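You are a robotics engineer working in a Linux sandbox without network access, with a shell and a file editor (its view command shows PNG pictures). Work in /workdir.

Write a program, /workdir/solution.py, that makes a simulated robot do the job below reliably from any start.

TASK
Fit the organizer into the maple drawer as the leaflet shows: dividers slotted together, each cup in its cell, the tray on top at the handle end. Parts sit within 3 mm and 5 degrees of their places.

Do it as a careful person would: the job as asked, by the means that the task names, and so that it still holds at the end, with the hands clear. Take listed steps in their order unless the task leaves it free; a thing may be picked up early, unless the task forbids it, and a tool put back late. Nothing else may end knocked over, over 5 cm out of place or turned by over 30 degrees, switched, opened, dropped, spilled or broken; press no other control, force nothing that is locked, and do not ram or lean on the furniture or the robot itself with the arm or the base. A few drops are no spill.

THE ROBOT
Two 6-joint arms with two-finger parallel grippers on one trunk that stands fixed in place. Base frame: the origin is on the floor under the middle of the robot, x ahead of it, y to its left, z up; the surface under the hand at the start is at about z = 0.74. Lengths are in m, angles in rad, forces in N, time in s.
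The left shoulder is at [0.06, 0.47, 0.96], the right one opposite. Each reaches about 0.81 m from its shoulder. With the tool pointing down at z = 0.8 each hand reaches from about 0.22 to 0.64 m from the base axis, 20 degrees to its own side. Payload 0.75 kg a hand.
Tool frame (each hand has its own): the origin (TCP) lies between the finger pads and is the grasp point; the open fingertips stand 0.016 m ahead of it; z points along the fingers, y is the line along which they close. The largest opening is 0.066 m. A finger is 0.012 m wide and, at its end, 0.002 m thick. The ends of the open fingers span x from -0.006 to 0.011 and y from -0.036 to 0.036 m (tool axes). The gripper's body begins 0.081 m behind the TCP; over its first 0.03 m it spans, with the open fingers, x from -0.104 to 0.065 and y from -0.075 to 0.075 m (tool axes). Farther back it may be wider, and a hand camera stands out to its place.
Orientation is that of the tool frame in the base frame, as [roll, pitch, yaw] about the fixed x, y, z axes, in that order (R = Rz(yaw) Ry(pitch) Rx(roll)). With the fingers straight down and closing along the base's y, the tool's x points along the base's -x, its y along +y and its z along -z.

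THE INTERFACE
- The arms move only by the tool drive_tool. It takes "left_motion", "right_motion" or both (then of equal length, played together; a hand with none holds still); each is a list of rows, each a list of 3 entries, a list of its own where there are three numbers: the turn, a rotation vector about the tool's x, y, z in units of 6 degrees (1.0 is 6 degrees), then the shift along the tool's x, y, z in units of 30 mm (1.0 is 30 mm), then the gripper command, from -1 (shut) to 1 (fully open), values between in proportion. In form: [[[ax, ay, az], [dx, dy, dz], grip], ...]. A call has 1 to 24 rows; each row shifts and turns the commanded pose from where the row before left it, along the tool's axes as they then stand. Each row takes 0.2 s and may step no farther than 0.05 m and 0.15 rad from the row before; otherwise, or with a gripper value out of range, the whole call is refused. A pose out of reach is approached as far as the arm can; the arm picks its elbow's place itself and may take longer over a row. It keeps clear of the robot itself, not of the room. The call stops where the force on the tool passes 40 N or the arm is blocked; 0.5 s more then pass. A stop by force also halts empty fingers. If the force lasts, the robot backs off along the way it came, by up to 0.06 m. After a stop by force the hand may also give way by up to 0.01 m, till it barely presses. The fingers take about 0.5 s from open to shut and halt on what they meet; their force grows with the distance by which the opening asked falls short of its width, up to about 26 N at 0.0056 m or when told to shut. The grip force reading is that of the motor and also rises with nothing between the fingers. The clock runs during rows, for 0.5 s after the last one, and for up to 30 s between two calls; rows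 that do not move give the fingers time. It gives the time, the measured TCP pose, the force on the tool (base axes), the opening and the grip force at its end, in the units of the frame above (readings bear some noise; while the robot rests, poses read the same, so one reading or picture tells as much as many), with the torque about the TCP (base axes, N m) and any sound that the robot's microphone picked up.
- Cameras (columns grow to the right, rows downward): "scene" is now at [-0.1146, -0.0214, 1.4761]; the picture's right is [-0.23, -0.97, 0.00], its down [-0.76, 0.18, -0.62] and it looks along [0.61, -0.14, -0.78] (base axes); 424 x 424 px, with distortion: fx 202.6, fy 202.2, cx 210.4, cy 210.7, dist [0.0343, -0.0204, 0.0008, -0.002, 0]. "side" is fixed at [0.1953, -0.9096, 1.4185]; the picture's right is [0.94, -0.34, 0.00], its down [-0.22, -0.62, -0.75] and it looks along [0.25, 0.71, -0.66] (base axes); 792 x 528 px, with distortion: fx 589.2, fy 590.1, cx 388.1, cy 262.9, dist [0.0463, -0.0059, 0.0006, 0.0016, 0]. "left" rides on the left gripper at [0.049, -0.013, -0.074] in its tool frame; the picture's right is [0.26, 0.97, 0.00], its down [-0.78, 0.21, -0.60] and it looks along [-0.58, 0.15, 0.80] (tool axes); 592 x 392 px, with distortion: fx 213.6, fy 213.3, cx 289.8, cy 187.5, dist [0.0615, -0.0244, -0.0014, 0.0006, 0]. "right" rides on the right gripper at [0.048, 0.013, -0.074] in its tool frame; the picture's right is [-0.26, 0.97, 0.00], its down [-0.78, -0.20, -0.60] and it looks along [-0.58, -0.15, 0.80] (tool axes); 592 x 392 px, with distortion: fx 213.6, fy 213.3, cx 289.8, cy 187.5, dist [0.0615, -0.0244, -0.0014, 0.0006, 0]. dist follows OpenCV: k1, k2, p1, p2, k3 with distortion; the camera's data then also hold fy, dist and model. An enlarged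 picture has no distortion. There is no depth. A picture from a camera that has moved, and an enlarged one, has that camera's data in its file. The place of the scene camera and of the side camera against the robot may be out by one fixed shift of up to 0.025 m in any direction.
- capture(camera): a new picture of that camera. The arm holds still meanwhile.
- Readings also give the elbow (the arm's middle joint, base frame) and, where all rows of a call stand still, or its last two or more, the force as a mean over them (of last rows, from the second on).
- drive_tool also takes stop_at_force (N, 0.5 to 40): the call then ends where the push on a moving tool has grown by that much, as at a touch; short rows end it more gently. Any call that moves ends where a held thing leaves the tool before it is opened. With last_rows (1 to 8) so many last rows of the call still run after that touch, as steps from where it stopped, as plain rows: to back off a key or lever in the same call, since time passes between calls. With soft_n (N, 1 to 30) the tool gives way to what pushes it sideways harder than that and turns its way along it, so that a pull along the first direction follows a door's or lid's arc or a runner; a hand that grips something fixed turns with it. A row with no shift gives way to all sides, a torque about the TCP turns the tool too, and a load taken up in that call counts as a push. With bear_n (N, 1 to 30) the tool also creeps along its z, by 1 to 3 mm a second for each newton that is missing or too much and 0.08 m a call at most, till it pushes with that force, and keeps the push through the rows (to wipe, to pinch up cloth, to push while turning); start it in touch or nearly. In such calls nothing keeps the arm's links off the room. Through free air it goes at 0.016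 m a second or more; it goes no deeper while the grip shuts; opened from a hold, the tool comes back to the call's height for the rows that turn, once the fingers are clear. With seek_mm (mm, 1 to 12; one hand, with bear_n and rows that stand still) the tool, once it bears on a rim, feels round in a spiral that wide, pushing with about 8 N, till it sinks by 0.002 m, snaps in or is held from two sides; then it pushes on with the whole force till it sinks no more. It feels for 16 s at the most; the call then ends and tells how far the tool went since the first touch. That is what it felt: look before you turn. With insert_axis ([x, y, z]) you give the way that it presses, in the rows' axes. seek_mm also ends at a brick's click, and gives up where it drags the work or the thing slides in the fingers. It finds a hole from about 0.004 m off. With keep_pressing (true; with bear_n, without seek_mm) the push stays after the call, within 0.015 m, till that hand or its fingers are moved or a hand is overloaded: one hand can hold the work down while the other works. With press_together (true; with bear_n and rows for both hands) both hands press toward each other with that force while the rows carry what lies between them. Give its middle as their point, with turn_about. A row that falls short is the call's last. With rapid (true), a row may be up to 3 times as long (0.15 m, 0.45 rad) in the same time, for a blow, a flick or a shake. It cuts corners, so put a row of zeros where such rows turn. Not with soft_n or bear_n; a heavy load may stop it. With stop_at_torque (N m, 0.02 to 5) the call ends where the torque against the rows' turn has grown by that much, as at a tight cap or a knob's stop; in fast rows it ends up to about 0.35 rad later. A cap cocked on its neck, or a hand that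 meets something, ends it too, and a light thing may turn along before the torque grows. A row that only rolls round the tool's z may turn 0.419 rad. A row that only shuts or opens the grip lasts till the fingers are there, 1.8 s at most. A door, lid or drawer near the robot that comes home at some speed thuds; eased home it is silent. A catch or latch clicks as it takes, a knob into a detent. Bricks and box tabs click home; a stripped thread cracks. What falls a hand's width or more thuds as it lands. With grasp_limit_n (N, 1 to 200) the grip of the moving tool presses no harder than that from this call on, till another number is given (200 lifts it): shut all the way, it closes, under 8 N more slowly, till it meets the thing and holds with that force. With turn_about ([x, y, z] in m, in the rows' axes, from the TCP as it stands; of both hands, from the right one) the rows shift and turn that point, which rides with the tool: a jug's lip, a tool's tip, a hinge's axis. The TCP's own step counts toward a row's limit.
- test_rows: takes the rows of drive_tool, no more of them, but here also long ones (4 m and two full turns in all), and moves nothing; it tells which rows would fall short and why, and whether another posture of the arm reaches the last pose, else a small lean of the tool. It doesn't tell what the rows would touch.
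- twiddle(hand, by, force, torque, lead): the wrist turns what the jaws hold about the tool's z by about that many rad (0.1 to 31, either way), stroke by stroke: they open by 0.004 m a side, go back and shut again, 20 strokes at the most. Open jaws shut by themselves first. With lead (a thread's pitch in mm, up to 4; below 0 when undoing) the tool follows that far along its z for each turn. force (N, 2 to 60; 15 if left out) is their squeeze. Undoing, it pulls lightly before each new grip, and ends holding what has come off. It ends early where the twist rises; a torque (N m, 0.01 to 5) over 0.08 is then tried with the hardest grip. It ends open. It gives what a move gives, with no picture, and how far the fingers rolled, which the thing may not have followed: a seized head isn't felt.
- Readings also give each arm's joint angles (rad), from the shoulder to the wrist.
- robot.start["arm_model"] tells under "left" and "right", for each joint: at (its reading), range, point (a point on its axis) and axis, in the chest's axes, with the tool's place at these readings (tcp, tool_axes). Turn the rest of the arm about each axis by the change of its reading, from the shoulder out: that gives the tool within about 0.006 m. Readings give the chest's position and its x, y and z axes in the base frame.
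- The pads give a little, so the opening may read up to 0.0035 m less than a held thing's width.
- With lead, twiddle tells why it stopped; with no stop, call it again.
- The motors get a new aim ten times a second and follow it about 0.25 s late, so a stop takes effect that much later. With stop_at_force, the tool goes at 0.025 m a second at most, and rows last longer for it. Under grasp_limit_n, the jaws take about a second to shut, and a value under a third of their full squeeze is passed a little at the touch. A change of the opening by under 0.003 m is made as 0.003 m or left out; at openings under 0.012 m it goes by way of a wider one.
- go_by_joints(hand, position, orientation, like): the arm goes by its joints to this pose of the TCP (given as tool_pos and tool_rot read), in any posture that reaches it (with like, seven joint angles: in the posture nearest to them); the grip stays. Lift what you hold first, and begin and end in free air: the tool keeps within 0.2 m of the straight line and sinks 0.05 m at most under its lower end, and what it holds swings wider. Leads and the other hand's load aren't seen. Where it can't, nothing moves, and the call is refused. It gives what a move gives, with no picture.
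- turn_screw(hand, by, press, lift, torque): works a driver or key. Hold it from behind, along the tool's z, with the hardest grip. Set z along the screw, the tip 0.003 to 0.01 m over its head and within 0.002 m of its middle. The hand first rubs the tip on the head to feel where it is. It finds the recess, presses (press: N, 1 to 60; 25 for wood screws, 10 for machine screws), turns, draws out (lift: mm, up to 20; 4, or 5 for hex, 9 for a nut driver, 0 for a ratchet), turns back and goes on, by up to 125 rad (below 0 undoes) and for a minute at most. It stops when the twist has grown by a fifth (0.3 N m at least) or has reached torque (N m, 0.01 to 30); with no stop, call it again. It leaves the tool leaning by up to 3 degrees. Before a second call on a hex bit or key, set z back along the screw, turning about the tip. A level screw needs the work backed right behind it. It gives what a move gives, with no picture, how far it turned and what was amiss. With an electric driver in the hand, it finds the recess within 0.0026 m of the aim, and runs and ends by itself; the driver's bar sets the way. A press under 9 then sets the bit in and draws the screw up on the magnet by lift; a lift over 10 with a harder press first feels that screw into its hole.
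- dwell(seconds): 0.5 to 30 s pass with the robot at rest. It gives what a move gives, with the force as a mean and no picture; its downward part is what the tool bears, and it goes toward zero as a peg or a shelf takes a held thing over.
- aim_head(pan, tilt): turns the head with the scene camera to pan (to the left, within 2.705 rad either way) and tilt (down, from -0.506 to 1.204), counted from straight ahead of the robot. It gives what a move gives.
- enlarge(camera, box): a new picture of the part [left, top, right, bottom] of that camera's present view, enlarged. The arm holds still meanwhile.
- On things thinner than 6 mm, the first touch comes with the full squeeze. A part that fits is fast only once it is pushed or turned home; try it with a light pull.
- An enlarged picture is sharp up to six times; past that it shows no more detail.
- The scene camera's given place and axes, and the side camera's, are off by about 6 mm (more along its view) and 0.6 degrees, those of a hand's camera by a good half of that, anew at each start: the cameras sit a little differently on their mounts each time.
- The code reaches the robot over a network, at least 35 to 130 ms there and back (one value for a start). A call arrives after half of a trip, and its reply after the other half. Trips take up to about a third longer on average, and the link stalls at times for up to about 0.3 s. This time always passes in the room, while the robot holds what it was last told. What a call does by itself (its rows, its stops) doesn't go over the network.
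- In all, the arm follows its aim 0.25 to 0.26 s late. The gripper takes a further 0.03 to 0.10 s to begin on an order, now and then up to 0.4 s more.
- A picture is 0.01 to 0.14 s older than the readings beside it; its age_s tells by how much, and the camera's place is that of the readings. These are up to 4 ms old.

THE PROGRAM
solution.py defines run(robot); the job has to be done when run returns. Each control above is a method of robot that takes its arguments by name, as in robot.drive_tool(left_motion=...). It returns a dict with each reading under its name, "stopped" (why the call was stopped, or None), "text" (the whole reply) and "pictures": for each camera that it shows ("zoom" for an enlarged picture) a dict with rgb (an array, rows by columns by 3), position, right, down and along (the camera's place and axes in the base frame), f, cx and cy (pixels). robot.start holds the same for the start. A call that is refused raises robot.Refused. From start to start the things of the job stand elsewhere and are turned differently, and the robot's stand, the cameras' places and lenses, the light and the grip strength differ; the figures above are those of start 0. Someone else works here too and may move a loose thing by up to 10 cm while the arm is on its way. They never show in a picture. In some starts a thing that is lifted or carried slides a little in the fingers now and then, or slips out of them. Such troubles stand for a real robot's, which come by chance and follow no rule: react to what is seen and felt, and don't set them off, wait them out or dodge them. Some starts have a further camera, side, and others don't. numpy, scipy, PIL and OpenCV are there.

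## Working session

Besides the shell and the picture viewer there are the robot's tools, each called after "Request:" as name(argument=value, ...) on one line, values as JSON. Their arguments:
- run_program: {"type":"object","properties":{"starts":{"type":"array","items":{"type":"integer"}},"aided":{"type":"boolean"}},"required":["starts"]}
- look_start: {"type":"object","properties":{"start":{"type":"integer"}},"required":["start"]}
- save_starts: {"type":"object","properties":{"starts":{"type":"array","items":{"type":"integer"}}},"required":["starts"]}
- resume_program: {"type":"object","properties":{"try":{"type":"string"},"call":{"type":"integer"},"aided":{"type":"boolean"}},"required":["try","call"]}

Start 0 reads:
time_s: 0.0
left_tool_pos: [0.3459, 0.0667, 0.9725]
left_tool_rot: [3.122, -0.014, 3.137]
left_contact_force: [-1.1, 0.6, 0.3]
left_torque: [-0.01, 0.04, -0.02]
left_grip_width: 0.0659
left_gripper_force: 0.0
left_joint angles: [0.953, 0.517, 0.0, 1.119, 0.002, 1.531, 0.948]
left_elbow: [0.176, 0.307, 1.1911]
right_tool_pos: [0.4311, -0.3597, 1.0432]
right_tool_rot: [-3.138, -0.019, -3.14]
right_contact_force: [0.1, -0.5, 0.3]
right_torque: [-0.01, 0.03, 0.01]
right_grip_width: 0.0659
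right_gripper_force: 0.1
right_joint angles: [0.288, 0.108, 0.0, 1.494, 0.002, 1.562, 0.284]
right_elbow: [0.1481, -0.4441, 1.252]
chest position: [-0.0002, -0.0, 0.9599]
chest axes: [[1.0, 0.0, 0.0], [0.0, 1.0, 0.0], [0.0, 0.0, 1.0]]
head pan, tilt: [-0.227, 0.897]
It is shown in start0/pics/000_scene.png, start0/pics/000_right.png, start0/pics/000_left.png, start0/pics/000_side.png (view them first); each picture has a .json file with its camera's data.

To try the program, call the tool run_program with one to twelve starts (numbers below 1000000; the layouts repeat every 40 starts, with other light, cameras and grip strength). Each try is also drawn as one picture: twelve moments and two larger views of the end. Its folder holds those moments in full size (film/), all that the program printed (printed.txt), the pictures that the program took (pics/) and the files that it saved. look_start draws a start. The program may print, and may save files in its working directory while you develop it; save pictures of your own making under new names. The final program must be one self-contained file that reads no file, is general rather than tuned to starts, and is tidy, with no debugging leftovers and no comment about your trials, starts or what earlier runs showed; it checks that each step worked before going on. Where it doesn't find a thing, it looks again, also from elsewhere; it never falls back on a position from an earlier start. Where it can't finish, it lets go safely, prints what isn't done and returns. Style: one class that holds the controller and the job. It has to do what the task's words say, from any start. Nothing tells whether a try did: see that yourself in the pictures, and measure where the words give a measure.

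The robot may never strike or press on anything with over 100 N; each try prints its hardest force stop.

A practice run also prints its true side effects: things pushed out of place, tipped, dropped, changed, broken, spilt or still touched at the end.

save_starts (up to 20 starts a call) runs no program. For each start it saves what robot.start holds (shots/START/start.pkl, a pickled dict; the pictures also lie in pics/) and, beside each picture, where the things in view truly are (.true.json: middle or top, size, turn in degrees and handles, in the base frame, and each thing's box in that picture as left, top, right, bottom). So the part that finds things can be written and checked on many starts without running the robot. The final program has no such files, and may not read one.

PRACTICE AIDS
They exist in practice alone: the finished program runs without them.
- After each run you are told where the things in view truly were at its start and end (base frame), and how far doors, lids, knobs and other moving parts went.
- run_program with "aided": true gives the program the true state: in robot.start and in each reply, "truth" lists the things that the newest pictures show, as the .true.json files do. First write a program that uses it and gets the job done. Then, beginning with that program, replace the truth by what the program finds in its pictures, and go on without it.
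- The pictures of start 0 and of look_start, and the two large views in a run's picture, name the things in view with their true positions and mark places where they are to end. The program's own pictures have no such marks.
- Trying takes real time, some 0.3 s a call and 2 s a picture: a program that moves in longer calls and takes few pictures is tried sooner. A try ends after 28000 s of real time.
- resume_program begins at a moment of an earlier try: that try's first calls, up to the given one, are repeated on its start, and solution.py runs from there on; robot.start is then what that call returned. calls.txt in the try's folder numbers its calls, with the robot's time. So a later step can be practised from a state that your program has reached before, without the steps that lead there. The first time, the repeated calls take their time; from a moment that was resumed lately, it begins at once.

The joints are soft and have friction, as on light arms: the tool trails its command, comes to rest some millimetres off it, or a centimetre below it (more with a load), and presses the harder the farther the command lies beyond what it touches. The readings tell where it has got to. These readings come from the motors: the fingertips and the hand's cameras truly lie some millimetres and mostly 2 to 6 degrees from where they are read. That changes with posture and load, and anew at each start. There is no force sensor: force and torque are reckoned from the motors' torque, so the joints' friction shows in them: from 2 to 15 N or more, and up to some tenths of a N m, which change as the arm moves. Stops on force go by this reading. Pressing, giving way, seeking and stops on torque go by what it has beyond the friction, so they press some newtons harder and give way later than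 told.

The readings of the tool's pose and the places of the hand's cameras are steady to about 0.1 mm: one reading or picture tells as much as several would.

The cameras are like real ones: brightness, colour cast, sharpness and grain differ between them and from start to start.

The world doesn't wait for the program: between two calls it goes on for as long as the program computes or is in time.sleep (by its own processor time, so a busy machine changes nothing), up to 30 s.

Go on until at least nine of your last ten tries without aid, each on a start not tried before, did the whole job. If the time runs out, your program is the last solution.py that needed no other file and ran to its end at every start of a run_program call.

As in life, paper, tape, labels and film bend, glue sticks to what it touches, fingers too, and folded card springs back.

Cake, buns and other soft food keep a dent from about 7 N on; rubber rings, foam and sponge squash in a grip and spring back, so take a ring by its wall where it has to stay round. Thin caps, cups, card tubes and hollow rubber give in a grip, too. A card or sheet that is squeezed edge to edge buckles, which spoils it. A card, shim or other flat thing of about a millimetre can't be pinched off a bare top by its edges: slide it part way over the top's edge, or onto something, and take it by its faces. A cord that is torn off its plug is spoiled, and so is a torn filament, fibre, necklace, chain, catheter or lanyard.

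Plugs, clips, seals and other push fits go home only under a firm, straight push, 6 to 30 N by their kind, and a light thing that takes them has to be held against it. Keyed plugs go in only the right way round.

```bash
cd /workdir; ls -laR . | head -60; nproc; free -g; python3 -c "import cv2, scipy, numpy; print(cv2.__version__, scipy.__version__, numpy.__version__)"; python3 --version
```

```text
.:
total 16
drwxr-xr-x  4 agent agent 4096 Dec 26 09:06 .
drwxr-xr-x 22 root  root  4096 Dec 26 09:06 ..
drwxr-xr-x  2 agent agent 4096 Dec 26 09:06 pics
drwxr-xr-x  3 agent agent 4096 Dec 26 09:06 start0

./pics:
total 8
drwxr-xr-x 2 agent agent 4096 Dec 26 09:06 .
drwxr-xr-x 4 agent agent 4096 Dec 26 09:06 ..

./start0:
total 12
drwxr-xr-x 3 agent agent 4096 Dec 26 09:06 .
drwxr-xr-x 4 agent agent 4096 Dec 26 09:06 ..
drwxr-xr-x 2 agent agent 4096 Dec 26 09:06 pics

./start0/pics:
total 1532
drwxr-xr-x 2 agent agent   4096 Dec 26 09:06 .
drwxr-xr-x 3 agent agent   4096 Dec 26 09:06 ..
-rw-r--r-- 1 agent agent    276 Jan  1  1970 000_left.json
-rw-r--r-- 1 agent agent 334153 Jan  1  1970 000_left.png
-rw-r--r-- 1 agent agent    279 Jan  1  1970 000_right.json
-rw-r--r-- 1 agent agent 310413 Jan  1  1970 000_right.png
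-rw-r--r-- 1 agent agent    279 Jan  1  1970 000_scene.json
-rw-r--r-- 1 agent agent 269079 Jan  1  1970 000_scene.png
-rw-r--r-- 1 agent agent    274 Jan  1  1970 000_side.json
-rw-r--r-- 1 agent agent 623091 Jan  1  1970 000_side.png
2
               total        used        free      shared  buff/cache   available
Mem:               3           0           3           0           0           3
Swap:              0           0           0
4.12.0 1.16.1 2.3.5
Python 3.13.15
```

View /workdir/start0/pics/000_scene.png

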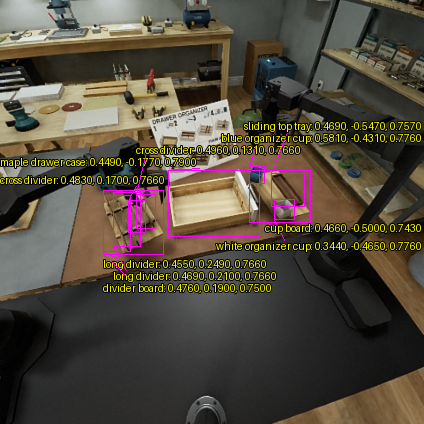

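View /workdir/start0/pics/000_side.png

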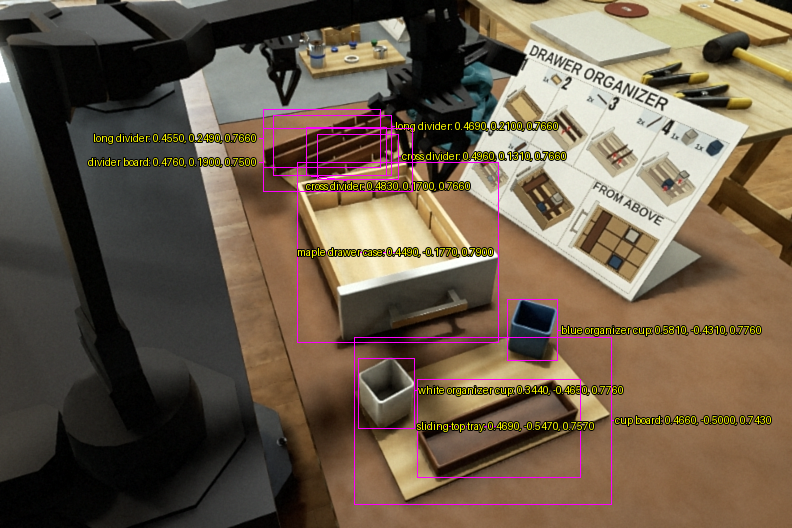

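View /workdir/start0/pics/000_left.png

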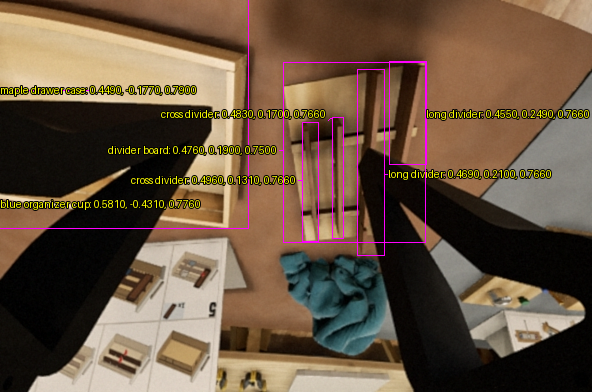

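View /workdir/start0/pics/000_right.png

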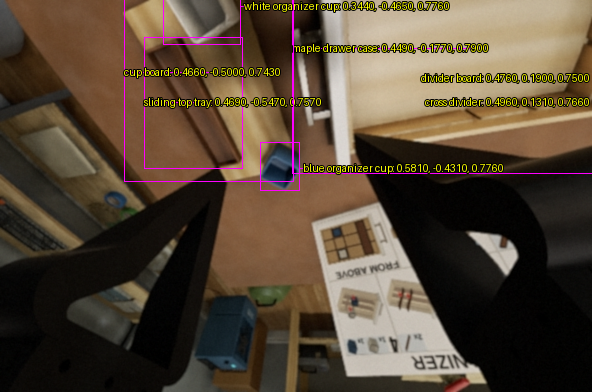

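Request:
save_starts(starts=[0,1,2,3,4,5,6,7,8,9,10,11,12,13,14,15,16,17,18,19])

```text
shots/0: start.pkl, pics/000_scene.true.json, pics/000_right.true.json, pics/000_left.true.json, pics/000_side.true.json
shots/1: start.pkl, pics/000_scene.true.json, pics/000_right.true.json, pics/000_left.true.json, pics/000_side.true.json
shots/2: start.pkl, pics/000_scene.true.json, pics/000_right.true.json, pics/000_left.true.json, pics/000_side.true.json
shots/3: start.pkl, pics/000_scene.true.json, pics/000_right.true.json, pics/000_left.true.json, pics/000_side.true.json
shots/4: start.pkl, pics/000_scene.true.json, pics/000_right.true.json, pics/000_left.true.json, pics/000_side.true.json
shots/5: start.pkl, pics/000_scene.true.json, pics/000_right.true.json, pics/000_left.true.json, pics/000_side.true.json
shots/6: start.pkl, pics/000_scene.true.json, pics/000_right.true.json, pics/000_left.true.json, pics/000_side.true.json
shots/7: start.pkl, pics/000_scene.true.json, pics/000_right.true.json, pics/000_left.true.json, pics/000_side.true.json
shots/8: start.pkl, pics/000_scene.true.json, pics/000_right.true.json, pics/000_left.true.json, pics/000_side.true.json
shots/9: start.pkl, pics/000_scene.true.json, pics/000_right.true.json, pics/000_left.true.json, pics/000_side.true.json
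shots/10: start.pkl, pics/000_scene.true.json, pics/000_right.true.json, pics/000_left.true.json, pics/000_side.true.json
shots/11: start.pkl, pics/000_scene.true.json, pics/000_right.true.json, pics/000_left.true.json, pics/000_side.true.json
shots/12: start.pkl, pics/000_scene.true.json, pics/000_right.true.json, pics/000_left.true.json, pics/000_side.true.json
shots/13: start.pkl, pics/000_scene.true.json, pics/000_right.true.json, pics/000_left.true.json, pics/000_side.true.json
shots/14: start.pkl, pics/000_scene.true.json, pics/000_right.true.json, pics/000_left.true.json, pics/000_side.true.json
shots/15: start.pkl, pics/000_scene.true.json, pics/000_right.true.json, pics/000_left.true.json, pics/000_side.true.json
shots/16: start.pkl, pics/000_scene.true.json, pics/000_right.true.json, pics/000_left.true.json, pics/000_side.true.json
shots/17: start.pkl, pics/000_scene.true.json, pics/000_right.true.json, pics/000_left.true.json, pics/000_side.true.json
shots/18: start.pkl, pics/000_scene.true.json, pics/000_right.true.json, pics/000_left.true.json, pics/000_side.true.json
shots/19: start.pkl, pics/000_scene.true.json, pics/000_right.true.json, pics/000_left.true.json, pics/000_side.true.json
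```

```bash
cd /workdir; cat start0/pics/*.json
```

```text
{"position": [0.2983, 0.0525, 1.0469], "right": [-0.2523, 0.9674, 0.0224], "down": [0.785, 0.1911, 0.5892], "along": [0.5658, 0.1663, -0.8076], "f": 213.6, "cx": 289.8, "cy": 187.5, "fy": 213.3, "dist": [0.0615, -0.0244, -0.0014, 0.0006, 0], "model": "radial", "age_s": 0.028}{"position": [0.3841, -0.3464, 1.1182], "right": [0.2523, 0.9676, -0.0091], "down": [0.7882, -0.2001, 0.5819], "along": [0.5612, -0.154, -0.8132], "f": 213.6, "cx": 289.8, "cy": 187.5, "fy": 213.3, "dist": [0.0615, -0.0244, -0.0014, 0.0006, 0], "model": "radial", "age_s": 0.031}{"position": [-0.1146, -0.0214, 1.4761], "right": [-0.2258, -0.9742, 0.0], "down": [-0.7616, 0.1765, -0.6236], "along": [0.6075, -0.1408, -0.7818], "f": 202.6, "cx": 210.4, "cy": 210.7, "fy": 202.2, "dist": [0.0343, -0.0204, 0.0008, -0.002, 0], "model": "radial", "age_s": 0.028}{"position": [0.1953, -0.9096, 1.4185], "right": [0.9408, -0.3389, 0.0], "down": [-0.2233, -0.62, -0.7522], "along": [0.2549, 0.7077, -0.659], "f": 589.2, "cx": 388.1, "cy": 262.9, "fy": 590.1, "dist": [0.0463, -0.0059, 0.0006, 0.0016, 0], "model": "radial", "age_s": 0.033}
```

```bash
cd /workdir; ls shots/0 shots/0/pics; cat shots/0/pics/000_side.true.json; echo; cat shots/0/pics/000_scene.true.json; python3 -c "
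import pickle
d=pickle.load(open('shots/0/start.pkl','rb'))
for k,v in d.items():
    if k=='pictures':
        for c,p in v.items(): print(c,{a:(b if a!='rgb' else b.shape) for a,b in p.items()})
    else: print(k,repr(v))
"
```

```text
shots/0:
pics
start.pkl

shots/0/pics:
000_left.json
000_left.png
000_left.true.json
000_right.json
000_right.png
000_right.true.json
000_scene.json
000_scene.png
000_scene.true.json
000_side.json
000_side.png
000_side.true.json
{"time_s": 0.0, "things": [{"name": "maple drawer case", "centre": [0.449, -0.177, 0.79], "size": [0.379, 0.25, 0.1], "yaw": 90.0, "tilt": 0, "foot_top_z": [0.74, 0.84], "box": [297, 162, 498, 342]}, {"name": "long divider", "centre": [0.455, 0.249, 0.766], "size": [0.307, 0.006, 0.04], "yaw": 19.0, "tilt": 0, "foot_top_z": [0.746, 0.786], "box": [263, 109, 380, 167]}, {"name": "cross divider", "centre": [0.483, 0.17, 0.766], "size": [0.207, 0.006, 0.04], "yaw": 19.0, "tilt": 0, "foot_top_z": [0.746, 0.786], "box": [306, 127, 386, 175]}, {"name": "long divider", "centre": [0.469, 0.21, 0.766], "size": [0.307, 0.006, 0.04], "yaw": 19.0, "tilt": 0, "foot_top_z": [0.746, 0.786], "box": [273, 115, 391, 175]}, {"name": "cross divider", "centre": [0.496, 0.131, 0.766], "size": [0.207, 0.006, 0.04], "yaw": 19.0, "tilt": 0, "foot_top_z": [0.746, 0.786], "box": [317, 134, 398, 179]}, {"name": "blue organizer cup", "centre": [0.581, -0.431, 0.776], "size": [0.056, 0.056, 0.06], "yaw": -43.0, "tilt": 0, "foot_top_z": [0.746, 0.806], "box": [507, 299, 557, 360]}, {"name": "white organizer cup", "centre": [0.344, -0.465, 0.776], "size": [0.056, 0.056, 0.06], "yaw": 14.0, "tilt": 0, "foot_top_z": [0.746, 0.806], "box": [358, 358, 414, 428]}, {"name": "sliding top tray", "centre": [0.469, -0.547, 0.757], "size": [0.056, 0.206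, 0.022], "yaw": -86.0, "tilt": 0, "foot_top_z": [0.746, 0.768], "box": [417, 379, 580, 477]}, {"name": "divider board", "centre": [0.476, 0.19, 0.75], "size": [0.17, 0.3, 0.02], "yaw": -71.0, "tilt": 0, "foot_top_z": [0.74, 0.76], "box": [263, 128, 412, 191]}, {"name": "cup board", "centre": [0.466, -0.5, 0.743], "size": [0.17, 0.3, 0.006], "yaw": -86.0, "tilt": 0, "foot_top_z": [0.74, 0.746], "box": [354, 337, 611, 504]}]}
{"time_s": 0.0, "things": [{"name": "maple drawer case", "centre": [0.449, -0.177, 0.79], "size": [0.379, 0.25, 0.1], "yaw": 90.0, "tilt": 0, "foot_top_z": [0.74, 0.84], "box": [168, 170, 259, 236]}, {"name": "long divider", "centre": [0.455, 0.249, 0.766], "size": [0.307, 0.006, 0.04], "yaw": 19.0, "tilt": 0, "foot_top_z": [0.746, 0.786], "box": [103, 195, 130, 251]}, {"name": "cross divider", "centre": [0.483, 0.17, 0.766], "size": [0.207, 0.006, 0.04], "yaw": 19.0, "tilt": 0, "foot_top_z": [0.746, 0.786], "box": [128, 200, 145, 232]}, {"name": "long divider", "centre": [0.469, 0.21, 0.766], "size": [0.307, 0.006, 0.04], "yaw": 19.0, "tilt": 0, "foot_top_z": [0.746, 0.786], "box": [113, 192, 140, 246]}, {"name": "cross divider", "centre": [0.496, 0.131, 0.766], "size": [0.207, 0.006, 0.04], "yaw": 19.0, "tilt": 0, "foot_top_z": [0.746, 0.786], "box": [136, 194, 155, 228]}, {"name": "blue organizer cup", "centre": [0.581, -0.431, 0.776], "size": [0.056, 0.056, 0.06], "yaw": -43.0, "tilt": 0, "foot_top_z": [0.746, 0.806], "box": [249, 166, 264, 183]}, {"name": "white organizer cup", "centre": [0.344, -0.465, 0.776], "size": [0.056, 0.056, 0.06], "yaw": 14.0, "tilt": 0, "foot_top_z": [0.746, 0.806], "box": [274, 199, 294, 219]}, {"name": "sliding top tray", "centre": [0.469, -0.547, 0.757], "size": [0.056, 0.206, 0.022], "yaw": -86.0, "tilt": 0, "foot_top_z":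 [0.746, 0.768], "box": [271, 173, 304, 206]}, {"name": "divider board", "centre": [0.476, 0.19, 0.75], "size": [0.17, 0.3, 0.02], "yaw": -71.0, "tilt": 0, "foot_top_z": [0.74, 0.76], "box": [103, 190, 163, 254]}, {"name": "cup board", "centre": [0.466, -0.5, 0.743], "size": [0.17, 0.3, 0.006], "yaw": -86.0, "tilt": 0, "foot_top_z": [0.74, 0.746], "box": [249, 170, 310, 222]}]}stopped None
text 'time_s: 0.0\nleft_tool_pos: [0.3459, 0.0667, 0.9725]\nleft_tool_rot: [3.122, -0.014, 3.137]\nleft_contact_force: [-1.1, 0.6, 0.3]\nleft_torque: [-0.01, 0.04, -0.02]\nleft_grip_width: 0.0659\nleft_gripper_force: 0.0\nleft_joint angles: [0.953, 0.517, 0.0, 1.119, 0.002, 1.531, 0.948]\nleft_elbow: [0.176, 0.307, 1.1911]\nright_tool_pos: [0.4311, -0.3597, 1.0432]\nright_tool_rot: [-3.138, -0.019, -3.14]\nright_contact_force: [0.1, -0.5, 0.3]\nright_torque: [-0.01, 0.03, 0.01]\nright_grip_width: 0.0659\nright_gripper_force: 0.1\nright_joint angles: [0.288, 0.108, 0.0, 1.494, 0.002, 1.562, 0.284]\nright_elbow: [0.1481, -0.4441, 1.252]\nchest position: [-0.0002, -0.0, 0.9599]\nchest axes: [[1.0, 0.0, 0.0], [0.0, 1.0, 0.0], [0.0, 0.0, 1.0]]\nhead pan, tilt: [-0.227, 0.897]'
time_s 0.0
left_tool_pos [0.3459, 0.0667, 0.9725]
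left_tool_rot [3.122, -0.014, 3.137]
left_contact_force [-1.1, 0.6, 0.3]
left_torque [-0.01, 0.04, -0.02]
left_grip_width 0.0659
left_gripper_force 0.0
left_joint angles [0.953, 0.517, 0.0, 1.119, 0.002, 1.531, 0.948]
left_elbow [0.176, 0.307, 1.1911]
right_tool_pos [0.4311, -0.3597, 1.0432]
right_tool_rot [-3.138, -0.019, -3.14]
right_contact_force [0.1, -0.5, 0.3]
right_torque [-0.01, 0.03, 0.01]
right_grip_width 0.0659
right_gripper_force 0.1
right_joint angles [0.288, 0.108, 0.0, 1.494, 0.002, 1.562, 0.284]
right_elbow [0.1481, -0.4441, 1.252]
chest position [-0.0002, -0.0, 0.9599]
chest axes [[1.0, 0.0, 0.0], [0.0, 1.0, 0.0], [0.0, 0.0, 1.0]]
head pan, tilt [-0.227, 0.897]
scene {'position': array([-0.1146, -0.0214,  1.4761]), 'right': array([-0.2258, -0.9742,  0.    ]), 'down': array([-0.7616,  0.1765, -0.6236]), 'along': array([ 0.6075, -0.1408, -0.7818]), 'f': 202.6, 'cx': 210.4, 'cy': 210.7, 'fy': 202.2, 'dist': array([ 0.0343, -0.0204,  0.0008, -0.002 ,  0.    ]), 'model': 'radial', 'age_s': 0.028, 'rgb': (424, 424, 3)}
right {'position': array([ 0.3841, -0.3464,  1.1182]), 'right': array([ 0.2523,  0.9676, -0.0091]), 'down': array([ 0.7882, -0.2001,  0.5819]), 'along': array([ 0.5612, -0.154 , -0.8132]), 'f': 213.6, 'cx': 289.8, 'cy': 187.5, 'fy': 213.3, 'dist': array([ 0.0615, -0.0244, -0.0014,  0.0006,  0.    ]), 'model': 'radial', 'age_s': 0.031, 'rgb': (392, 592, 3)}
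left {'position': array([0.2983, 0.0525, 1.0469]), 'right': array([-0.2523,  0.9674,  0.0224]), 'down': array([0.785 , 0.1911, 0.5892]), 'along': array([ 0.5658,  0.1663, -0.8076]), 'f': 213.6, 'cx': 289.8, 'cy': 187.5, 'fy': 213.3, 'dist': array([ 0.0615, -0.0244, -0.0014,  0.0006,  0.    ]), 'model': 'radial', 'age_s': 0.028, 'rgb': (392, 592, 3)}
side {'position': array([ 0.1953, -0.9096,  1.4185]), 'right': array([ 0.9408, -0.3389,  0.    ]), 'down': array([-0.2233, -0.62  , -0.7522]), 'along': array([ 0.2549,  0.7077, -0.659 ]), 'f': 589.2, 'cx': 388.1, 'cy': 262.9, 'fy': 590.1, 'dist': array([ 0.0463, -0.0059,  0.0006,  0.0016,  0.    ]), 'model': 'radial', 'age_s': 0.033, 'rgb': (528, 792, 3)}
arm_model {'left': {'at': [0.95347, 0.51644, 0.0, 1.11911, 0.00105, 1.53083, 0.94754], 'range': [[-3.05433, 3.05433], [-1.81514, 1.22173], [0.0, 0.0], [0.03491, 3.10669], [-3.05433, 3.05433], [-1.8326, 2.19911], [-3.05433, 3.05433]], 'point': [[0.06, 0.47, -0.048], [0.06, 0.47, 0.0], [0.06, 0.47, 0.0], [0.1757, 0.307, 0.2315], [0.2912, 0.1442, 0.2186], [0.349, 0.0629, 0.2121], [0.3474, 0.0649, 0.1074]], 'axis': [[0.0, 0.0, -1.0], [0.8155, 0.5788, 0.0], [0.0, 0.0, 0.0], [0.8155, 0.5788, 0.0], [-0.5776, 0.8138, 0.0646], [0.8154, 0.5788, -0.001], [0.015, -0.0195, 0.9997]], 'slides': [False, False, False, False, False, False, False], 'tcp': [0.3461, 0.0667, 0.0124], 'tool_axes': [[-0.9999, 0.005, 0.0143], [0.0053, 0.9998, 0.0194], [-0.0142, 0.0195, -0.9997]]}, 'right': {'at': [0.28833, 0.10751, 0.0, 1.4933, 0.00175, 1.56155, 0.28501], 'range': [[-3.05433, 3.05433], [-1.81514, 1.22173], [0.0, 0.0], [0.03491, 3.10669], [-3.05433, 3.05433], [-1.8326, 2.19911], [-3.05433, 3.05433]], 'point': [[0.06, -0.47, -0.048], [0.06, -0.47, 0.0], [0.06, -0.47, 0.0], [0.1476, -0.444, 0.2919], [0.3393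, -0.3872, 0.2859], [0.4351, -0.3587, 0.2829], [0.433, -0.3592, 0.1782]], 'axis': [[0.0, 0.0, 1.0], [-0.2844, 0.9587, 0.0], [0.0, 0.0, 0.0], [-0.2844, 0.9587, 0.0], [0.9583, 0.2842, -0.03], [-0.2843, 0.9587, 0.0018], [-0.0204, -0.0042, -0.9998]], 'slides': [False, False, False, False, False, False, False], 'tcp': [0.4311, -0.3596, 0.0832], 'tool_axes': [[-0.9998, -0.0024, 0.0196], [-0.0025, 1.0, -0.0041], [-0.0196, -0.0042, -0.9998]]}}
```

Request:
save_starts(starts=[20,21,22,23,24,25,26,27,28,29,30,31,32,33,34,35,36,37,38,39])

```text
shots/20: start.pkl, pics/000_scene.true.json, pics/000_right.true.json, pics/000_left.true.json, pics/000_side.true.json
shots/21: start.pkl, pics/000_scene.true.json, pics/000_right.true.json, pics/000_left.true.json, pics/000_side.true.json
shots/22: start.pkl, pics/000_scene.true.json, pics/000_right.true.json, pics/000_left.true.json, pics/000_side.true.json
shots/23: start.pkl, pics/000_scene.true.json, pics/000_right.true.json, pics/000_left.true.json, pics/000_side.true.json
shots/24: start.pkl, pics/000_scene.true.json, pics/000_right.true.json, pics/000_left.true.json, pics/000_side.true.json
shots/25: start.pkl, pics/000_scene.true.json, pics/000_right.true.json, pics/000_left.true.json, pics/000_side.true.json
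shots/26: start.pkl, pics/000_scene.true.json, pics/000_right.true.json, pics/000_left.true.json, pics/000_side.true.json
shots/27: start.pkl, pics/000_scene.true.json, pics/000_right.true.json, pics/000_left.true.json, pics/000_side.true.json
shots/28: start.pkl, pics/000_scene.true.json, pics/000_right.true.json, pics/000_left.true.json, pics/000_side.true.json
shots/29: start.pkl, pics/000_scene.true.json, pics/000_right.true.json, pics/000_left.true.json, pics/000_side.true.json
shots/30: start.pkl, pics/000_scene.true.json, pics/000_right.true.json, pics/000_left.true.json, pics/000_side.true.json
shots/31: start.pkl, pics/000_scene.true.json, pics/000_right.true.json, pics/000_left.true.json, pics/000_side.true.json
shots/32: start.pkl, pics/000_scene.true.json, pics/000_right.true.json, pics/000_left.true.json, pics/000_side.true.json
shots/33: start.pkl, pics/000_scene.true.json, pics/000_right.true.json, pics/000_left.true.json, pics/000_side.true.json
shots/34: start.pkl, pics/000_scene.true.json, pics/000_right.true.json, pics/000_left.true.json, pics/000_side.true.json
shots/35: start.pkl, pics/000_scene.true.json, pics/000_right.true.json, pics/000_left.true.json, pics/000_side.true.json
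shots/36: start.pkl, pics/000_scene.true.json, pics/000_right.true.json, pics/000_left.true.json, pics/000_side.true.json
shots/37: start.pkl, pics/000_scene.true.json, pics/000_right.true.json, pics/000_left.true.json, pics/000_side.true.json
shots/38: start.pkl, pics/000_scene.true.json, pics/000_right.true.json, pics/000_left.true.json, pics/000_side.true.json
shots/39: start.pkl, pics/000_scene.true.json, pics/000_right.true.json, pics/000_left.true.json, pics/000_side.true.json
```

```bash
cd /workdir; cat > summ.py <<'E'
import json,glob,pickle
for s in range(40):
    T={}
    for f in glob.glob(f'shots/{s}/pics/*.true.json'):
        for t in json.load(open(f))['things']:
            T[(t['name'],tuple(t['centre']))]=t
    d=pickle.load(open(f'shots/{s}/start.pkl','rb'))
    print('==',s,d['left_tool_pos'],d['right_tool_pos'],d['chest position'],d['head pan, tilt'],list(d['pictures']), d['pictures']['scene']['position'], d['pictures']['left']['rgb'].shape,d['pictures']['left']['f'])
    for k in sorted(T):
        t=T[k]; print('   ',t['name'],t['centre'],t['size'],t['yaw'])
E
python3 summ.py | head -220
```

```text
== 0 [0.3459, 0.0667, 0.9725] [0.4311, -0.3597, 1.0432] [-0.0002, -0.0, 0.9599] [-0.227, 0.897] ['scene', 'right', 'left', 'side'] [-0.1146 -0.0214  1.4761] (392, 592, 3) 213.6
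    blue organizer cup [0.581, -0.431, 0.776] [0.056, 0.056, 0.06] -43.0
    cross divider [0.483, 0.17, 0.766] [0.207, 0.006, 0.04] 19.0
    cross divider [0.496, 0.131, 0.766] [0.207, 0.006, 0.04] 19.0
    cup board [0.466, -0.5, 0.743] [0.17, 0.3, 0.006] -86.0
    divider board [0.476, 0.19, 0.75] [0.17, 0.3, 0.02] -71.0
    long divider [0.455, 0.249, 0.766] [0.307, 0.006, 0.04] 19.0
    long divider [0.469, 0.21, 0.766] [0.307, 0.006, 0.04] 19.0
    maple drawer case [0.449, -0.177, 0.79] [0.379, 0.25, 0.1] 90.0
    sliding top tray [0.469, -0.547, 0.757] [0.056, 0.206, 0.022] -86.0
    white organizer cup [0.344, -0.465, 0.776] [0.056, 0.056, 0.06] 14.0
== 1 [0.3458, 0.0722, 0.9975] [0.3404, -0.2423, 1.053] [0.0001, 0.0001, 0.9601] [-0.063, 0.969] ['scene', 'right', 'left', 'side'] [-0.1182 -0.0056  1.4695] (392, 592, 3) 213.6
    blue organizer cup [0.581, -0.422, 0.776] [0.056, 0.056, 0.06] 55.0
    cross divider [0.443, 0.094, 0.766] [0.207, 0.006, 0.04] -1.0
    cross divider [0.444, 0.136, 0.766] [0.207, 0.006, 0.04] -1.0
    divider board [0.444, 0.157, 0.75] [0.17, 0.3, 0.02] -91.0
    long divider [0.445, 0.178, 0.766] [0.307, 0.006, 0.04] -1.0
    long divider [0.446, 0.22, 0.766] [0.307, 0.006, 0.04] -1.0
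    maple drawer case [0.407, -0.165, 0.79] [0.379, 0.25, 0.1] -89.0
    sliding top tray [0.564, -0.546, 0.757] [0.056, 0.206, 0.022] -85.0
    white organizer cup [0.45, -0.414, 0.775] [0.056, 0.056, 0.06] 108.0
== 2 [0.3537, 0.2228, 1.0322] [0.3309, -0.1222, 1.0126] [0.0, -0.0, 0.9599] [-0.024, 0.752] ['scene', 'right', 'left', 'side'] [-0.1016 -0.0027  1.4908] (392, 592, 3) 213.6
    blue organizer cup [0.697, -0.342, 0.775] [0.056, 0.056, 0.06] -168.0
    cross divider [0.521, 0.22, 0.766] [0.207, 0.006, 0.04] -4.0
    cross divider [0.524, 0.262, 0.766] [0.207, 0.006, 0.04] -4.0
    cup board [0.54, -0.359, 0.743] [0.17, 0.3, 0.006] -89.0
    divider board [0.525, 0.283, 0.75] [0.17, 0.3, 0.02] -94.0
    long divider [0.526, 0.304, 0.766] [0.307, 0.006, 0.04] -4.0
    long divider [0.529, 0.346, 0.766] [0.307, 0.006, 0.04] -4.0
    maple drawer case [0.554, -0.025, 0.79] [0.379, 0.25, 0.1] -92.0
    sliding top tray [0.615, -0.435, 0.757] [0.056, 0.206, 0.022] -98.0
    white organizer cup [0.522, -0.291, 0.776] [0.056, 0.056, 0.06] -39.0
== 3 [0.3402, 0.0926, 0.9724] [0.3622, -0.208, 1.0426] [-0.0001, 0.0001, 0.9598] [-0.176, 0.96] ['scene', 'right', 'left', 'side'] [-0.1187 -0.0157  1.4703] (392, 592, 3) 213.6
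    blue organizer cup [0.604, -0.386, 0.776] [0.056, 0.056, 0.06] -29.0
    cross divider [0.532, 0.213, 0.766] [0.207, 0.006, 0.04] 9.0
    cross divider [0.539, 0.172, 0.766] [0.207, 0.006, 0.04] 9.0
    cup board [0.527, -0.456, 0.743] [0.17, 0.3, 0.006] -92.0
    divider board [0.529, 0.234, 0.75] [0.17, 0.3, 0.02] -81.0
    long divider [0.519, 0.296, 0.766] [0.307, 0.006, 0.04] 9.0
    long divider [0.526, 0.255, 0.766] [0.307, 0.006, 0.04] 9.0
    maple drawer case [0.528, -0.115, 0.79] [0.379, 0.25, 0.1] -95.0
    sliding top tray [0.496, -0.546, 0.756] [0.056, 0.206, 0.022] 92.0
    white organizer cup [0.439, -0.42, 0.776] [0.056, 0.056, 0.06] -41.0
== 4 [0.325, 0.1393, 1.0047] [0.3293, -0.127, 1.0028] [-0.0001, -0.0, 0.9599] [-0.056, 1.063] ['scene', 'right', 'left', 'side'] [-0.1265 -0.0045  1.4615] (392, 592, 3) 213.6
    blue organizer cup [0.529, -0.296, 0.776] [0.056, 0.056, 0.06] 99.0
    cross divider [0.42, 0.275, 0.766] [0.207, 0.006, 0.04] 4.0
    cross divider [0.422, 0.233, 0.766] [0.207, 0.006, 0.04] 4.0
    cup board [0.414, -0.384, 0.743] [0.17, 0.3, 0.006] -86.0
    divider board [0.418, 0.296, 0.75] [0.17, 0.3, 0.02] -86.0
    long divider [0.414, 0.359, 0.766] [0.307, 0.006, 0.04] 4.0
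    long divider [0.417, 0.317, 0.766] [0.307, 0.006, 0.04] 4.0
    maple drawer case [0.432, -0.019, 0.79] [0.379, 0.25, 0.1] -90.0
    sliding top tray [0.477, -0.437, 0.757] [0.056, 0.206, 0.022] 140.0
    white organizer cup [0.319, -0.347, 0.776] [0.056, 0.056, 0.06] 20.0
== 5 [0.3657, 0.2023, 1.0182] [0.2786, -0.0734, 1.0457] [-0.0, -0.0, 0.9601] [0.012, 0.775] ['scene', 'right', 'left', 'side'] [-1.0320e-01  1.2000e-03  1.4883e+00] (392, 592, 3) 213.6
    blue organizer cup [0.584, -0.349, 0.776] [0.056, 0.056, 0.06] 97.0
    cross divider [0.43, 0.316, 0.766] [0.207, 0.006, 0.04] 6.0
    cross divider [0.434, 0.275, 0.766] [0.207, 0.006, 0.04] 6.0
    divider board [0.427, 0.337, 0.75] [0.17, 0.3, 0.02] -84.0
    long divider [0.421, 0.4, 0.766] [0.307, 0.006, 0.04] 6.0
    long divider [0.425, 0.358, 0.766] [0.307, 0.006, 0.04] 6.0
    maple drawer case [0.475, -0.022, 0.79] [0.379, 0.25, 0.1] 90.0
    sliding top tray [0.521, -0.434, 0.757] [0.056, 0.206, 0.022] -104.0
    white organizer cup [0.407, -0.284, 0.776] [0.056, 0.056, 0.06] 124.0
== 6 [0.3319, 0.1222, 1.0249] [0.3162, -0.1578, 1.0697] [0.0001, 0.0001, 0.9599] [0.031, 0.948] ['scene', 'right', 'left', 'side'] [-0.1163  0.0029  1.4714] (392, 592, 3) 213.6
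    blue organizer cup [0.623, -0.416, 0.776] [0.056, 0.056, 0.06] 171.0
    cross divider [0.484, 0.204, 0.766] [0.207, 0.006, 0.04] -6.0
    cross divider [0.488, 0.246, 0.766] [0.207, 0.006, 0.04] -6.0
    divider board [0.49, 0.267, 0.75] [0.17, 0.3, 0.02] -96.0
    long divider [0.492, 0.288, 0.766] [0.307, 0.006, 0.04] -6.0
    long divider [0.497, 0.329, 0.766] [0.307, 0.006, 0.04] -6.0
    maple drawer case [0.487, -0.063, 0.79] [0.379, 0.25, 0.1] -88.0
    sliding top tray [0.517, -0.477, 0.757] [0.056, 0.206, 0.022] -19.0
    white organizer cup [0.43, -0.345, 0.776] [0.056, 0.056, 0.06] 146.0
== 7 [0.313, 0.1656, 1.0676] [0.3215, -0.1462, 1.0448] [0.0002, 0.0, 0.96] [-0.098, 0.845] ['scene', 'right', 'left', 'side'] [-0.1086 -0.0096  1.4812] (392, 592, 3) 213.6
    blue organizer cup [0.64, -0.362, 0.776] [0.056, 0.056, 0.06] 169.0
    cross divider [0.538, 0.223, 0.766] [0.207, 0.006, 0.04] -9.0
    cross divider [0.545, 0.264, 0.766] [0.207, 0.006, 0.04] -9.0
    divider board [0.548, 0.285, 0.75] [0.17, 0.3, 0.02] -99.0
    long divider [0.551, 0.306, 0.766] [0.307, 0.006, 0.04] -9.0
    long divider [0.557, 0.348, 0.766] [0.307, 0.006, 0.04] -9.0
    maple drawer case [0.525, -0.065, 0.79] [0.379, 0.25, 0.1] 107.0
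    sliding top tray [0.493, -0.487, 0.756] [0.056, 0.206, 0.022] -99.0
    white organizer cup [0.461, -0.34, 0.776] [0.056, 0.056, 0.06] 64.0
== 8 [0.2972, 0.1924, 1.0872] [0.3373, -0.102, 1.0037] [0.0002, 0.0, 0.9602] [-0.087, 0.784] ['scene', 'right', 'left', 'side'] [-0.1042 -0.0091  1.4874] (392, 592, 3) 213.6
    blue organizer cup [0.574, -0.27, 0.776] [0.056, 0.056, 0.06] 102.0
    cross divider [0.497, 0.239, 0.766] [0.207, 0.006, 0.04] -2.0
    cross divider [0.499, 0.281, 0.766] [0.207, 0.006, 0.04] -2.0
    cup board [0.483, -0.358, 0.743] [0.17, 0.3, 0.006] -84.0
    divider board [0.5, 0.302, 0.75] [0.17, 0.3, 0.02] -92.0
    long divider [0.501, 0.323, 0.766] [0.307, 0.006, 0.04] -2.0
    long divider [0.502, 0.365, 0.766] [0.307, 0.006, 0.04] -2.0
    maple drawer case [0.481, -0.024, 0.79] [0.379, 0.25, 0.1] -87.0
    sliding top tray [0.461, -0.444, 0.757] [0.056, 0.206, 0.022] -111.0
    white organizer cup [0.377, -0.307, 0.776] [0.056, 0.056, 0.06] 110.0
== 9 [0.2875, 0.0304, 1.0512] [0.3542, -0.2212, 1.0176] [-0.0001, -0.0, 0.9599] [-0.244, 0.853] ['scene', 'right', 'left', 'side'] [-0.1116 -0.0237  1.4804] (392, 592, 3) 213.6
    blue organizer cup [0.553, -0.528, 0.776] [0.056, 0.056, 0.06] 67.0
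    cross divider [0.466, 0.142, 0.766] [0.207, 0.006, 0.04] 2.0
    cross divider [0.467, 0.1, 0.766] [0.207, 0.006, 0.04] 2.0
    cup board [0.454, -0.538, 0.743] [0.17, 0.3, 0.006] -101.0
    divider board [0.465, 0.163, 0.75] [0.17, 0.3, 0.02] -88.0
    long divider [0.463, 0.226, 0.766] [0.307, 0.006, 0.04] 2.0
    long divider [0.465, 0.184, 0.766] [0.307, 0.006, 0.04] 2.0
    maple drawer case [0.455, -0.174, 0.79] [0.379, 0.25, 0.1] -78.0
    sliding top tray [0.445, -0.584, 0.757] [0.056, 0.206, 0.022] -101.0
    white organizer cup [0.432, -0.484, 0.776] [0.056, 0.056, 0.06] -37.0
== 10 [0.2612, 0.1259, 1.0905] [0.3404, -0.0902, 1.0005] [0.0001, 0.0001, 0.9601] [-0.054, 0.799] ['scene', 'right', 'left', 'side'] [-0.105  -0.0056  1.4858] (392, 592, 3) 213.6
    blue organizer cup [0.573, -0.267, 0.775] [0.056, 0.056, 0.06] 169.0
    cross divider [0.42, 0.259, 0.766] [0.207, 0.006, 0.04] 1.0
    cross divider [0.42, 0.301, 0.766] [0.207, 0.006, 0.04] 1.0
    cup board [0.448, -0.379, 0.743] [0.17, 0.3, 0.006] -69.0
    divider board [0.42, 0.322, 0.75] [0.17, 0.3, 0.02] -89.0
    long divider [0.419, 0.343, 0.766] [0.307, 0.006, 0.04] 1.0
    long divider [0.419, 0.385, 0.766] [0.307, 0.006, 0.04] 1.0
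    maple drawer case [0.449, -0.018, 0.79] [0.379, 0.25, 0.1] -91.0
    sliding top tray [0.464, -0.422, 0.757] [0.056, 0.206, 0.022] -69.0
    white organizer cup [0.392, -0.324, 0.776] [0.056, 0.056, 0.06] -122.0
== 11 [0.3172, 0.1571, 1.0739] [0.2651, -0.115, 1.0805] [-0.0, 0.0001, 0.9598] [-0.051, 0.977] ['scene', 'right', 'left', 'side'] [-0.1188 -0.0045  1.4688] (392, 592, 3) 213.6
    blue organizer cup [0.672, -0.39, 0.776] [0.056, 0.056, 0.06] -87.0
    cross divider [0.518, 0.172, 0.766] [0.207, 0.006, 0.04] -4.0
    cross divider [0.521, 0.214, 0.766] [0.207, 0.006, 0.04] -4.0
    divider board [0.522, 0.235, 0.75] [0.17, 0.3, 0.02] -94.0
    long divider [0.523, 0.256, 0.766] [0.307, 0.006, 0.04] -4.0
    long divider [0.526, 0.298, 0.766] [0.307, 0.006, 0.04] -4.0
    maple drawer case [0.598, -0.096, 0.79] [0.379, 0.25, 0.1] -94.0
    sliding top tray [0.62, -0.482, 0.757] [0.056, 0.206, 0.022] 90.0
    white organizer cup [0.4, -0.335, 0.773] [0.056, 0.056, 0.06] -95.0
== 12 [0.2711, 0.1021, 1.0731] [0.389, -0.1484, 0.9726] [-0.0, 0.0, 0.96] [-0.202, 0.712] ['scene', 'right', 'left', 'side'] [-0.1014 -0.0217  1.495 ] (392, 592, 3) 213.6
    blue organizer cup [0.527, -0.348, 0.776] [0.056, 0.056, 0.06] -43.0
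    cross divider [0.527, 0.246, 0.766] [0.207, 0.006, 0.04] 2.0
    cross divider [0.528, 0.204, 0.766] [0.207, 0.006, 0.04] 2.0
    cup board [0.501, -0.428, 0.743] [0.17, 0.3, 0.006] -93.0
    long divider [0.524, 0.33, 0.766] [0.307, 0.006, 0.04] 2.0
    long divider [0.525, 0.288, 0.766] [0.307, 0.006, 0.04] 2.0
    maple drawer case [0.505, -0.061, 0.79] [0.379, 0.25, 0.1] -86.0
    sliding top tray [0.498, -0.475, 0.757] [0.056, 0.206, 0.022] -93.0
    white organizer cup [0.4, -0.387, 0.776] [0.056, 0.056, 0.06] -43.0
== 13 [0.3904, 0.1466, 0.9725] [0.2586, -0.1295, 1.0812] [0.0001, 0.0, 0.96] [-0.216, 0.731] ['scene', 'right', 'left', 'side'] [-0.1029 -0.023   1.4929] (392, 592, 3) 213.6
    blue organizer cup [0.502, -0.392, 0.776] [0.056, 0.056, 0.06] -113.0
    cross divider [0.457, 0.167, 0.766] [0.207, 0.006, 0.04] -5.0
    cross divider [0.461, 0.209, 0.766] [0.207, 0.006, 0.04] -5.0
    divider board [0.462, 0.229, 0.75] [0.17, 0.3, 0.02] -95.0
    long divider [0.464, 0.25, 0.766] [0.307, 0.006, 0.04] -5.0
    long divider [0.467, 0.292, 0.766] [0.307, 0.006, 0.04] -5.0
    maple drawer case [0.561, -0.136, 0.79] [0.379, 0.25, 0.1] -89.0
    sliding top tray [0.485, -0.536, 0.755] [0.056, 0.206, 0.022] 92.0
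    white organizer cup [0.364, -0.354, 0.776] [0.056, 0.056, 0.06] 104.0
== 14 [0.3668, 0.2003, 1.0069] [0.3428, -0.0784, 0.9727] [0.0, -0.0, 0.96] [-0.04, 0.986] ['scene', 'right', 'left', 'side'] [-0.1195 -0.0036  1.468 ] (392, 592, 3) 213.6
    blue organizer cup [0.533, -0.263, 0.776] [0.056, 0.056, 0.06] 95.0
    cross divider [0.482, 0.241, 0.766] [0.207, 0.006, 0.04] -2.0
    cross divider [0.484, 0.283, 0.766] [0.207, 0.006, 0.04] -2.0
    cup board [0.509, -0.332, 0.743] [0.17, 0.3, 0.006] -90.0
    divider board [0.485, 0.304, 0.75] [0.17, 0.3, 0.02] -92.0
    long divider [0.486, 0.325, 0.766] [0.307, 0.006, 0.04] -2.0
    long divider [0.487, 0.367, 0.766] [0.307, 0.006, 0.04] -2.0
    maple drawer case [0.494, 0.039, 0.79] [0.379, 0.25, 0.1] 1.0
    sliding top tray [0.499, -0.422, 0.757] [0.056, 0.206, 0.022] -107.0
    white organizer cup [0.415, -0.286, 0.776] [0.056, 0.056, 0.06] 116.0
== 15 [0.336, 0.1101, 1.0407] [0.3128, -0.1648, 1.081] [0.0001, 0.0, 0.96] [-0.173, 0.738] ['scene', 'right', 'left', 'side'] [-0.1023 -0.0183  1.4922] (392, 592, 3) 213.6
    blue organizer cup [0.634, -0.427, 0.776] [0.056, 0.056, 0.06] -50.0
    cross divider [0.568, 0.142, 0.766] [0.207, 0.006, 0.04] -9.0
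    cross divider [0.575, 0.183, 0.766] [0.207, 0.006, 0.04] -9.0
    divider board [0.578, 0.204, 0.75] [0.17, 0.3, 0.02] -99.0
    long divider [0.581, 0.225, 0.766] [0.307, 0.006, 0.04] -9.0
    long divider [0.587, 0.266, 0.766] [0.307, 0.006, 0.04] -9.0
    maple drawer case [0.536, -0.118, 0.79] [0.379, 0.25, 0.1] 86.0
    sliding top tray [0.547, -0.538, 0.757] [0.056, 0.206, 0.022] -89.0
    white organizer cup [0.413, -0.448, 0.776] [0.056, 0.056, 0.06] -68.0
== 16 [0.3388, 0.1006, 1.0442] [0.3437, -0.2376, 1.0265] [0.0001, 0.0001, 0.9602] [-0.08, 0.834] ['scene', 'right', 'left', 'side'] [-0.1077 -0.0081  1.4822] (392, 592, 3) 213.6
    blue organizer cup [0.644, -0.362, 0.776] [0.056, 0.056, 0.06] 103.0
    cross divider [0.535, 0.188, 0.766] [0.207, 0.006, 0.04] 2.0
    cross divider [0.537, 0.146, 0.766] [0.207, 0.006, 0.04] 2.0
    cup board [0.594, -0.451, 0.743] [0.17, 0.3, 0.006] -82.0
    divider board [0.535, 0.209, 0.75] [0.17, 0.3, 0.02] -88.0
    long divider [0.532, 0.272, 0.766] [0.307, 0.006, 0.04] 2.0
    long divider [0.534, 0.23, 0.766] [0.307, 0.006, 0.04] 2.0
    maple drawer case [0.489, -0.113, 0.79] [0.379, 0.25, 0.1] -91.0
    sliding top tray [0.547, -0.533, 0.757] [0.056, 0.206, 0.022] -99.0
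    white organizer cup [0.427, -0.403, 0.775] [0.056, 0.056, 0.06] 120.0
== 17 [0.3118, 0.1683, 1.054] [0.32, -0.1496, 1.0632] [-0.0001, -0.0001, 0.9601] [-0.119, 0.944] ['scene', 'right', 'left', 'side'] [-0.1165 -0.0108  1.4718] (392, 592, 3) 213.6
    blue organizer cup [0.689, -0.309, 0.774] [0.056, 0.056, 0.06] 176.0
    cross divider [0.544, 0.222, 0.766] [0.207, 0.006, 0.04] -8.0
    cross divider [0.55, 0.264, 0.766] [0.207, 0.006, 0.04] -8.0
    divider board [0.553, 0.285, 0.75] [0.17, 0.3, 0.02] -98.0
    long divider [0.556, 0.306, 0.766] [0.307, 0.006, 0.04] -8.0
    long divider [0.562, 0.347, 0.766] [0.307, 0.006, 0.04] -8.0
    maple drawer case [0.555, -0.071, 0.79] [0.379, 0.25, 0.1] -90.0
    sliding top tray [0.522, -0.479, 0.757] [0.056, 0.206, 0.022] -103.0
    white organizer cup [0.467, -0.327, 0.776] [0.056, 0.056, 0.06] -94.0
== 18 [0.3241, 0.1429, 0.9981] [0.3098, -0.1713, 1.0684] [-0.0, -0.0, 0.9599] [-0.096, 0.894] ['scene', 'right', 'left', 'side'] [-0.1123 -0.0092  1.4764] (392, 592, 3) 213.6
    blue organizer cup [0.553, -0.35, 0.776] [0.056, 0.056, 0.06] 77.0
    cross divider [0.461, 0.227, 0.766] [0.207, 0.006, 0.04] -13.0
    cross divider [0.47, 0.268, 0.766] [0.207, 0.006, 0.04] -13.0
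    cup board [0.493, -0.4, 0.743] [0.17, 0.3, 0.006] -95.0
    divider board [0.475, 0.289, 0.75] [0.17, 0.3, 0.02] -103.0
    long divider [0.48, 0.309, 0.766] [0.307, 0.006, 0.04] -13.0
    long divider [0.489, 0.35, 0.766] [0.307, 0.006, 0.04] -13.0
    maple drawer case [0.455, -0.072, 0.79] [0.379, 0.25, 0.1] 84.0
    sliding top tray [0.483, -0.487, 0.757] [0.056, 0.206, 0.022] -78.0
    white organizer cup [0.382, -0.329, 0.776] [0.056, 0.056, 0.06] 136.0
== 19 [0.3445, 0.6921, 0.9714] [0.383, -0.1647, 0.9728] [0.0001, -0.0001, 0.9599] [-0.164, 0.782] ['scene', 'right', 'left', 'side'] [-0.1051 -0.017   1.4875] (392, 592, 3) 213.6
    bearing ring [0.74, 0.7, 0.76] [0.041, 0.041, 0.008] -90.0
    blue organizer cup [0.623, -0.351, 0.775] [0.056, 0.056, 0.06] -75.0
    cross divider [0.581, 0.209, 0.766] [0.207, 0.006, 0.04] 1.0
    cross divider [0.582, 0.167, 0.766] [0.207, 0.006, 0.04] 1.0
    cup board [0.545, -0.445, 0.743] [0.17, 0.3, 0.006] -90.0
    long divider [0.58, 0.251, 0.766] [0.307, 0.006, 0.04] 1.0
    long divider [0.58, 0.293, 0.766] [0.307, 0.006, 0.04] 1.0
    maple drawer case [0.555, -0.12, 0.79] [0.379, 0.25, 0.1] -90.0
    sliding top tray [0.467, -0.519, 0.757] [0.056, 0.206, 0.022] -178.0
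    white organizer cup [0.382, -0.405, 0.774] [0.056, 0.056, 0.06] -89.0
== 20 [0.3387, 0.0994, 0.9733] [0.3165, -0.158, 1.0412] [-0.0, -0.0002, 0.9598] [-0.183, 0.85] ['scene', 'right', 'left', 'side'] [-0.1101 -0.0179  1.4807] (392, 592, 3) 213.6
    blue organizer cup [0.616, -0.421, 0.776] [0.056, 0.056, 0.06] -96.0
    cross divider [0.479, 0.172, 0.766] [0.207, 0.006, 0.04] -8.0
    cross divider [0.485, 0.214, 0.766] [0.207, 0.006, 0.04] -8.0
    divider board [0.488, 0.235, 0.75] [0.17, 0.3, 0.02] -98.0
    long divider [0.491, 0.256, 0.766] [0.307, 0.006, 0.04] -8.0
    long divider [0.496, 0.297, 0.766] [0.307, 0.006, 0.04] -8.0
    maple drawer case [0.524, -0.123, 0.79] [0.379, 0.25, 0.1] -81.0
    sliding top tray [0.519, -0.536, 0.757] [0.056, 0.206, 0.022] -118.0
```

```bash
cd /workdir; mkdir -p v; python3 -c "
import cv2,numpy as np
for k in range(4):
    ims=[cv2.resize(cv2.imread(f'shots/{s}/pics/000_side.png'),(594,396),interpolation=cv2.INTER_AREA) for s in range(k*9,k*9+9)]
    cv2.imwrite(f'v/side{k}.png',np.vstack([np.hstack(ims[i*3:i*3+3]) for i in range(3)]))
im=cv2.imread('shots/0/pics/000_side.png')
cv2.imwrite('v/leaf0.png',cv2.resize(im[30:310,450:760],None,fx=4,fy=4,interpolation=cv2.INTER_CUBIC))
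"
```

```text
(no output)
```

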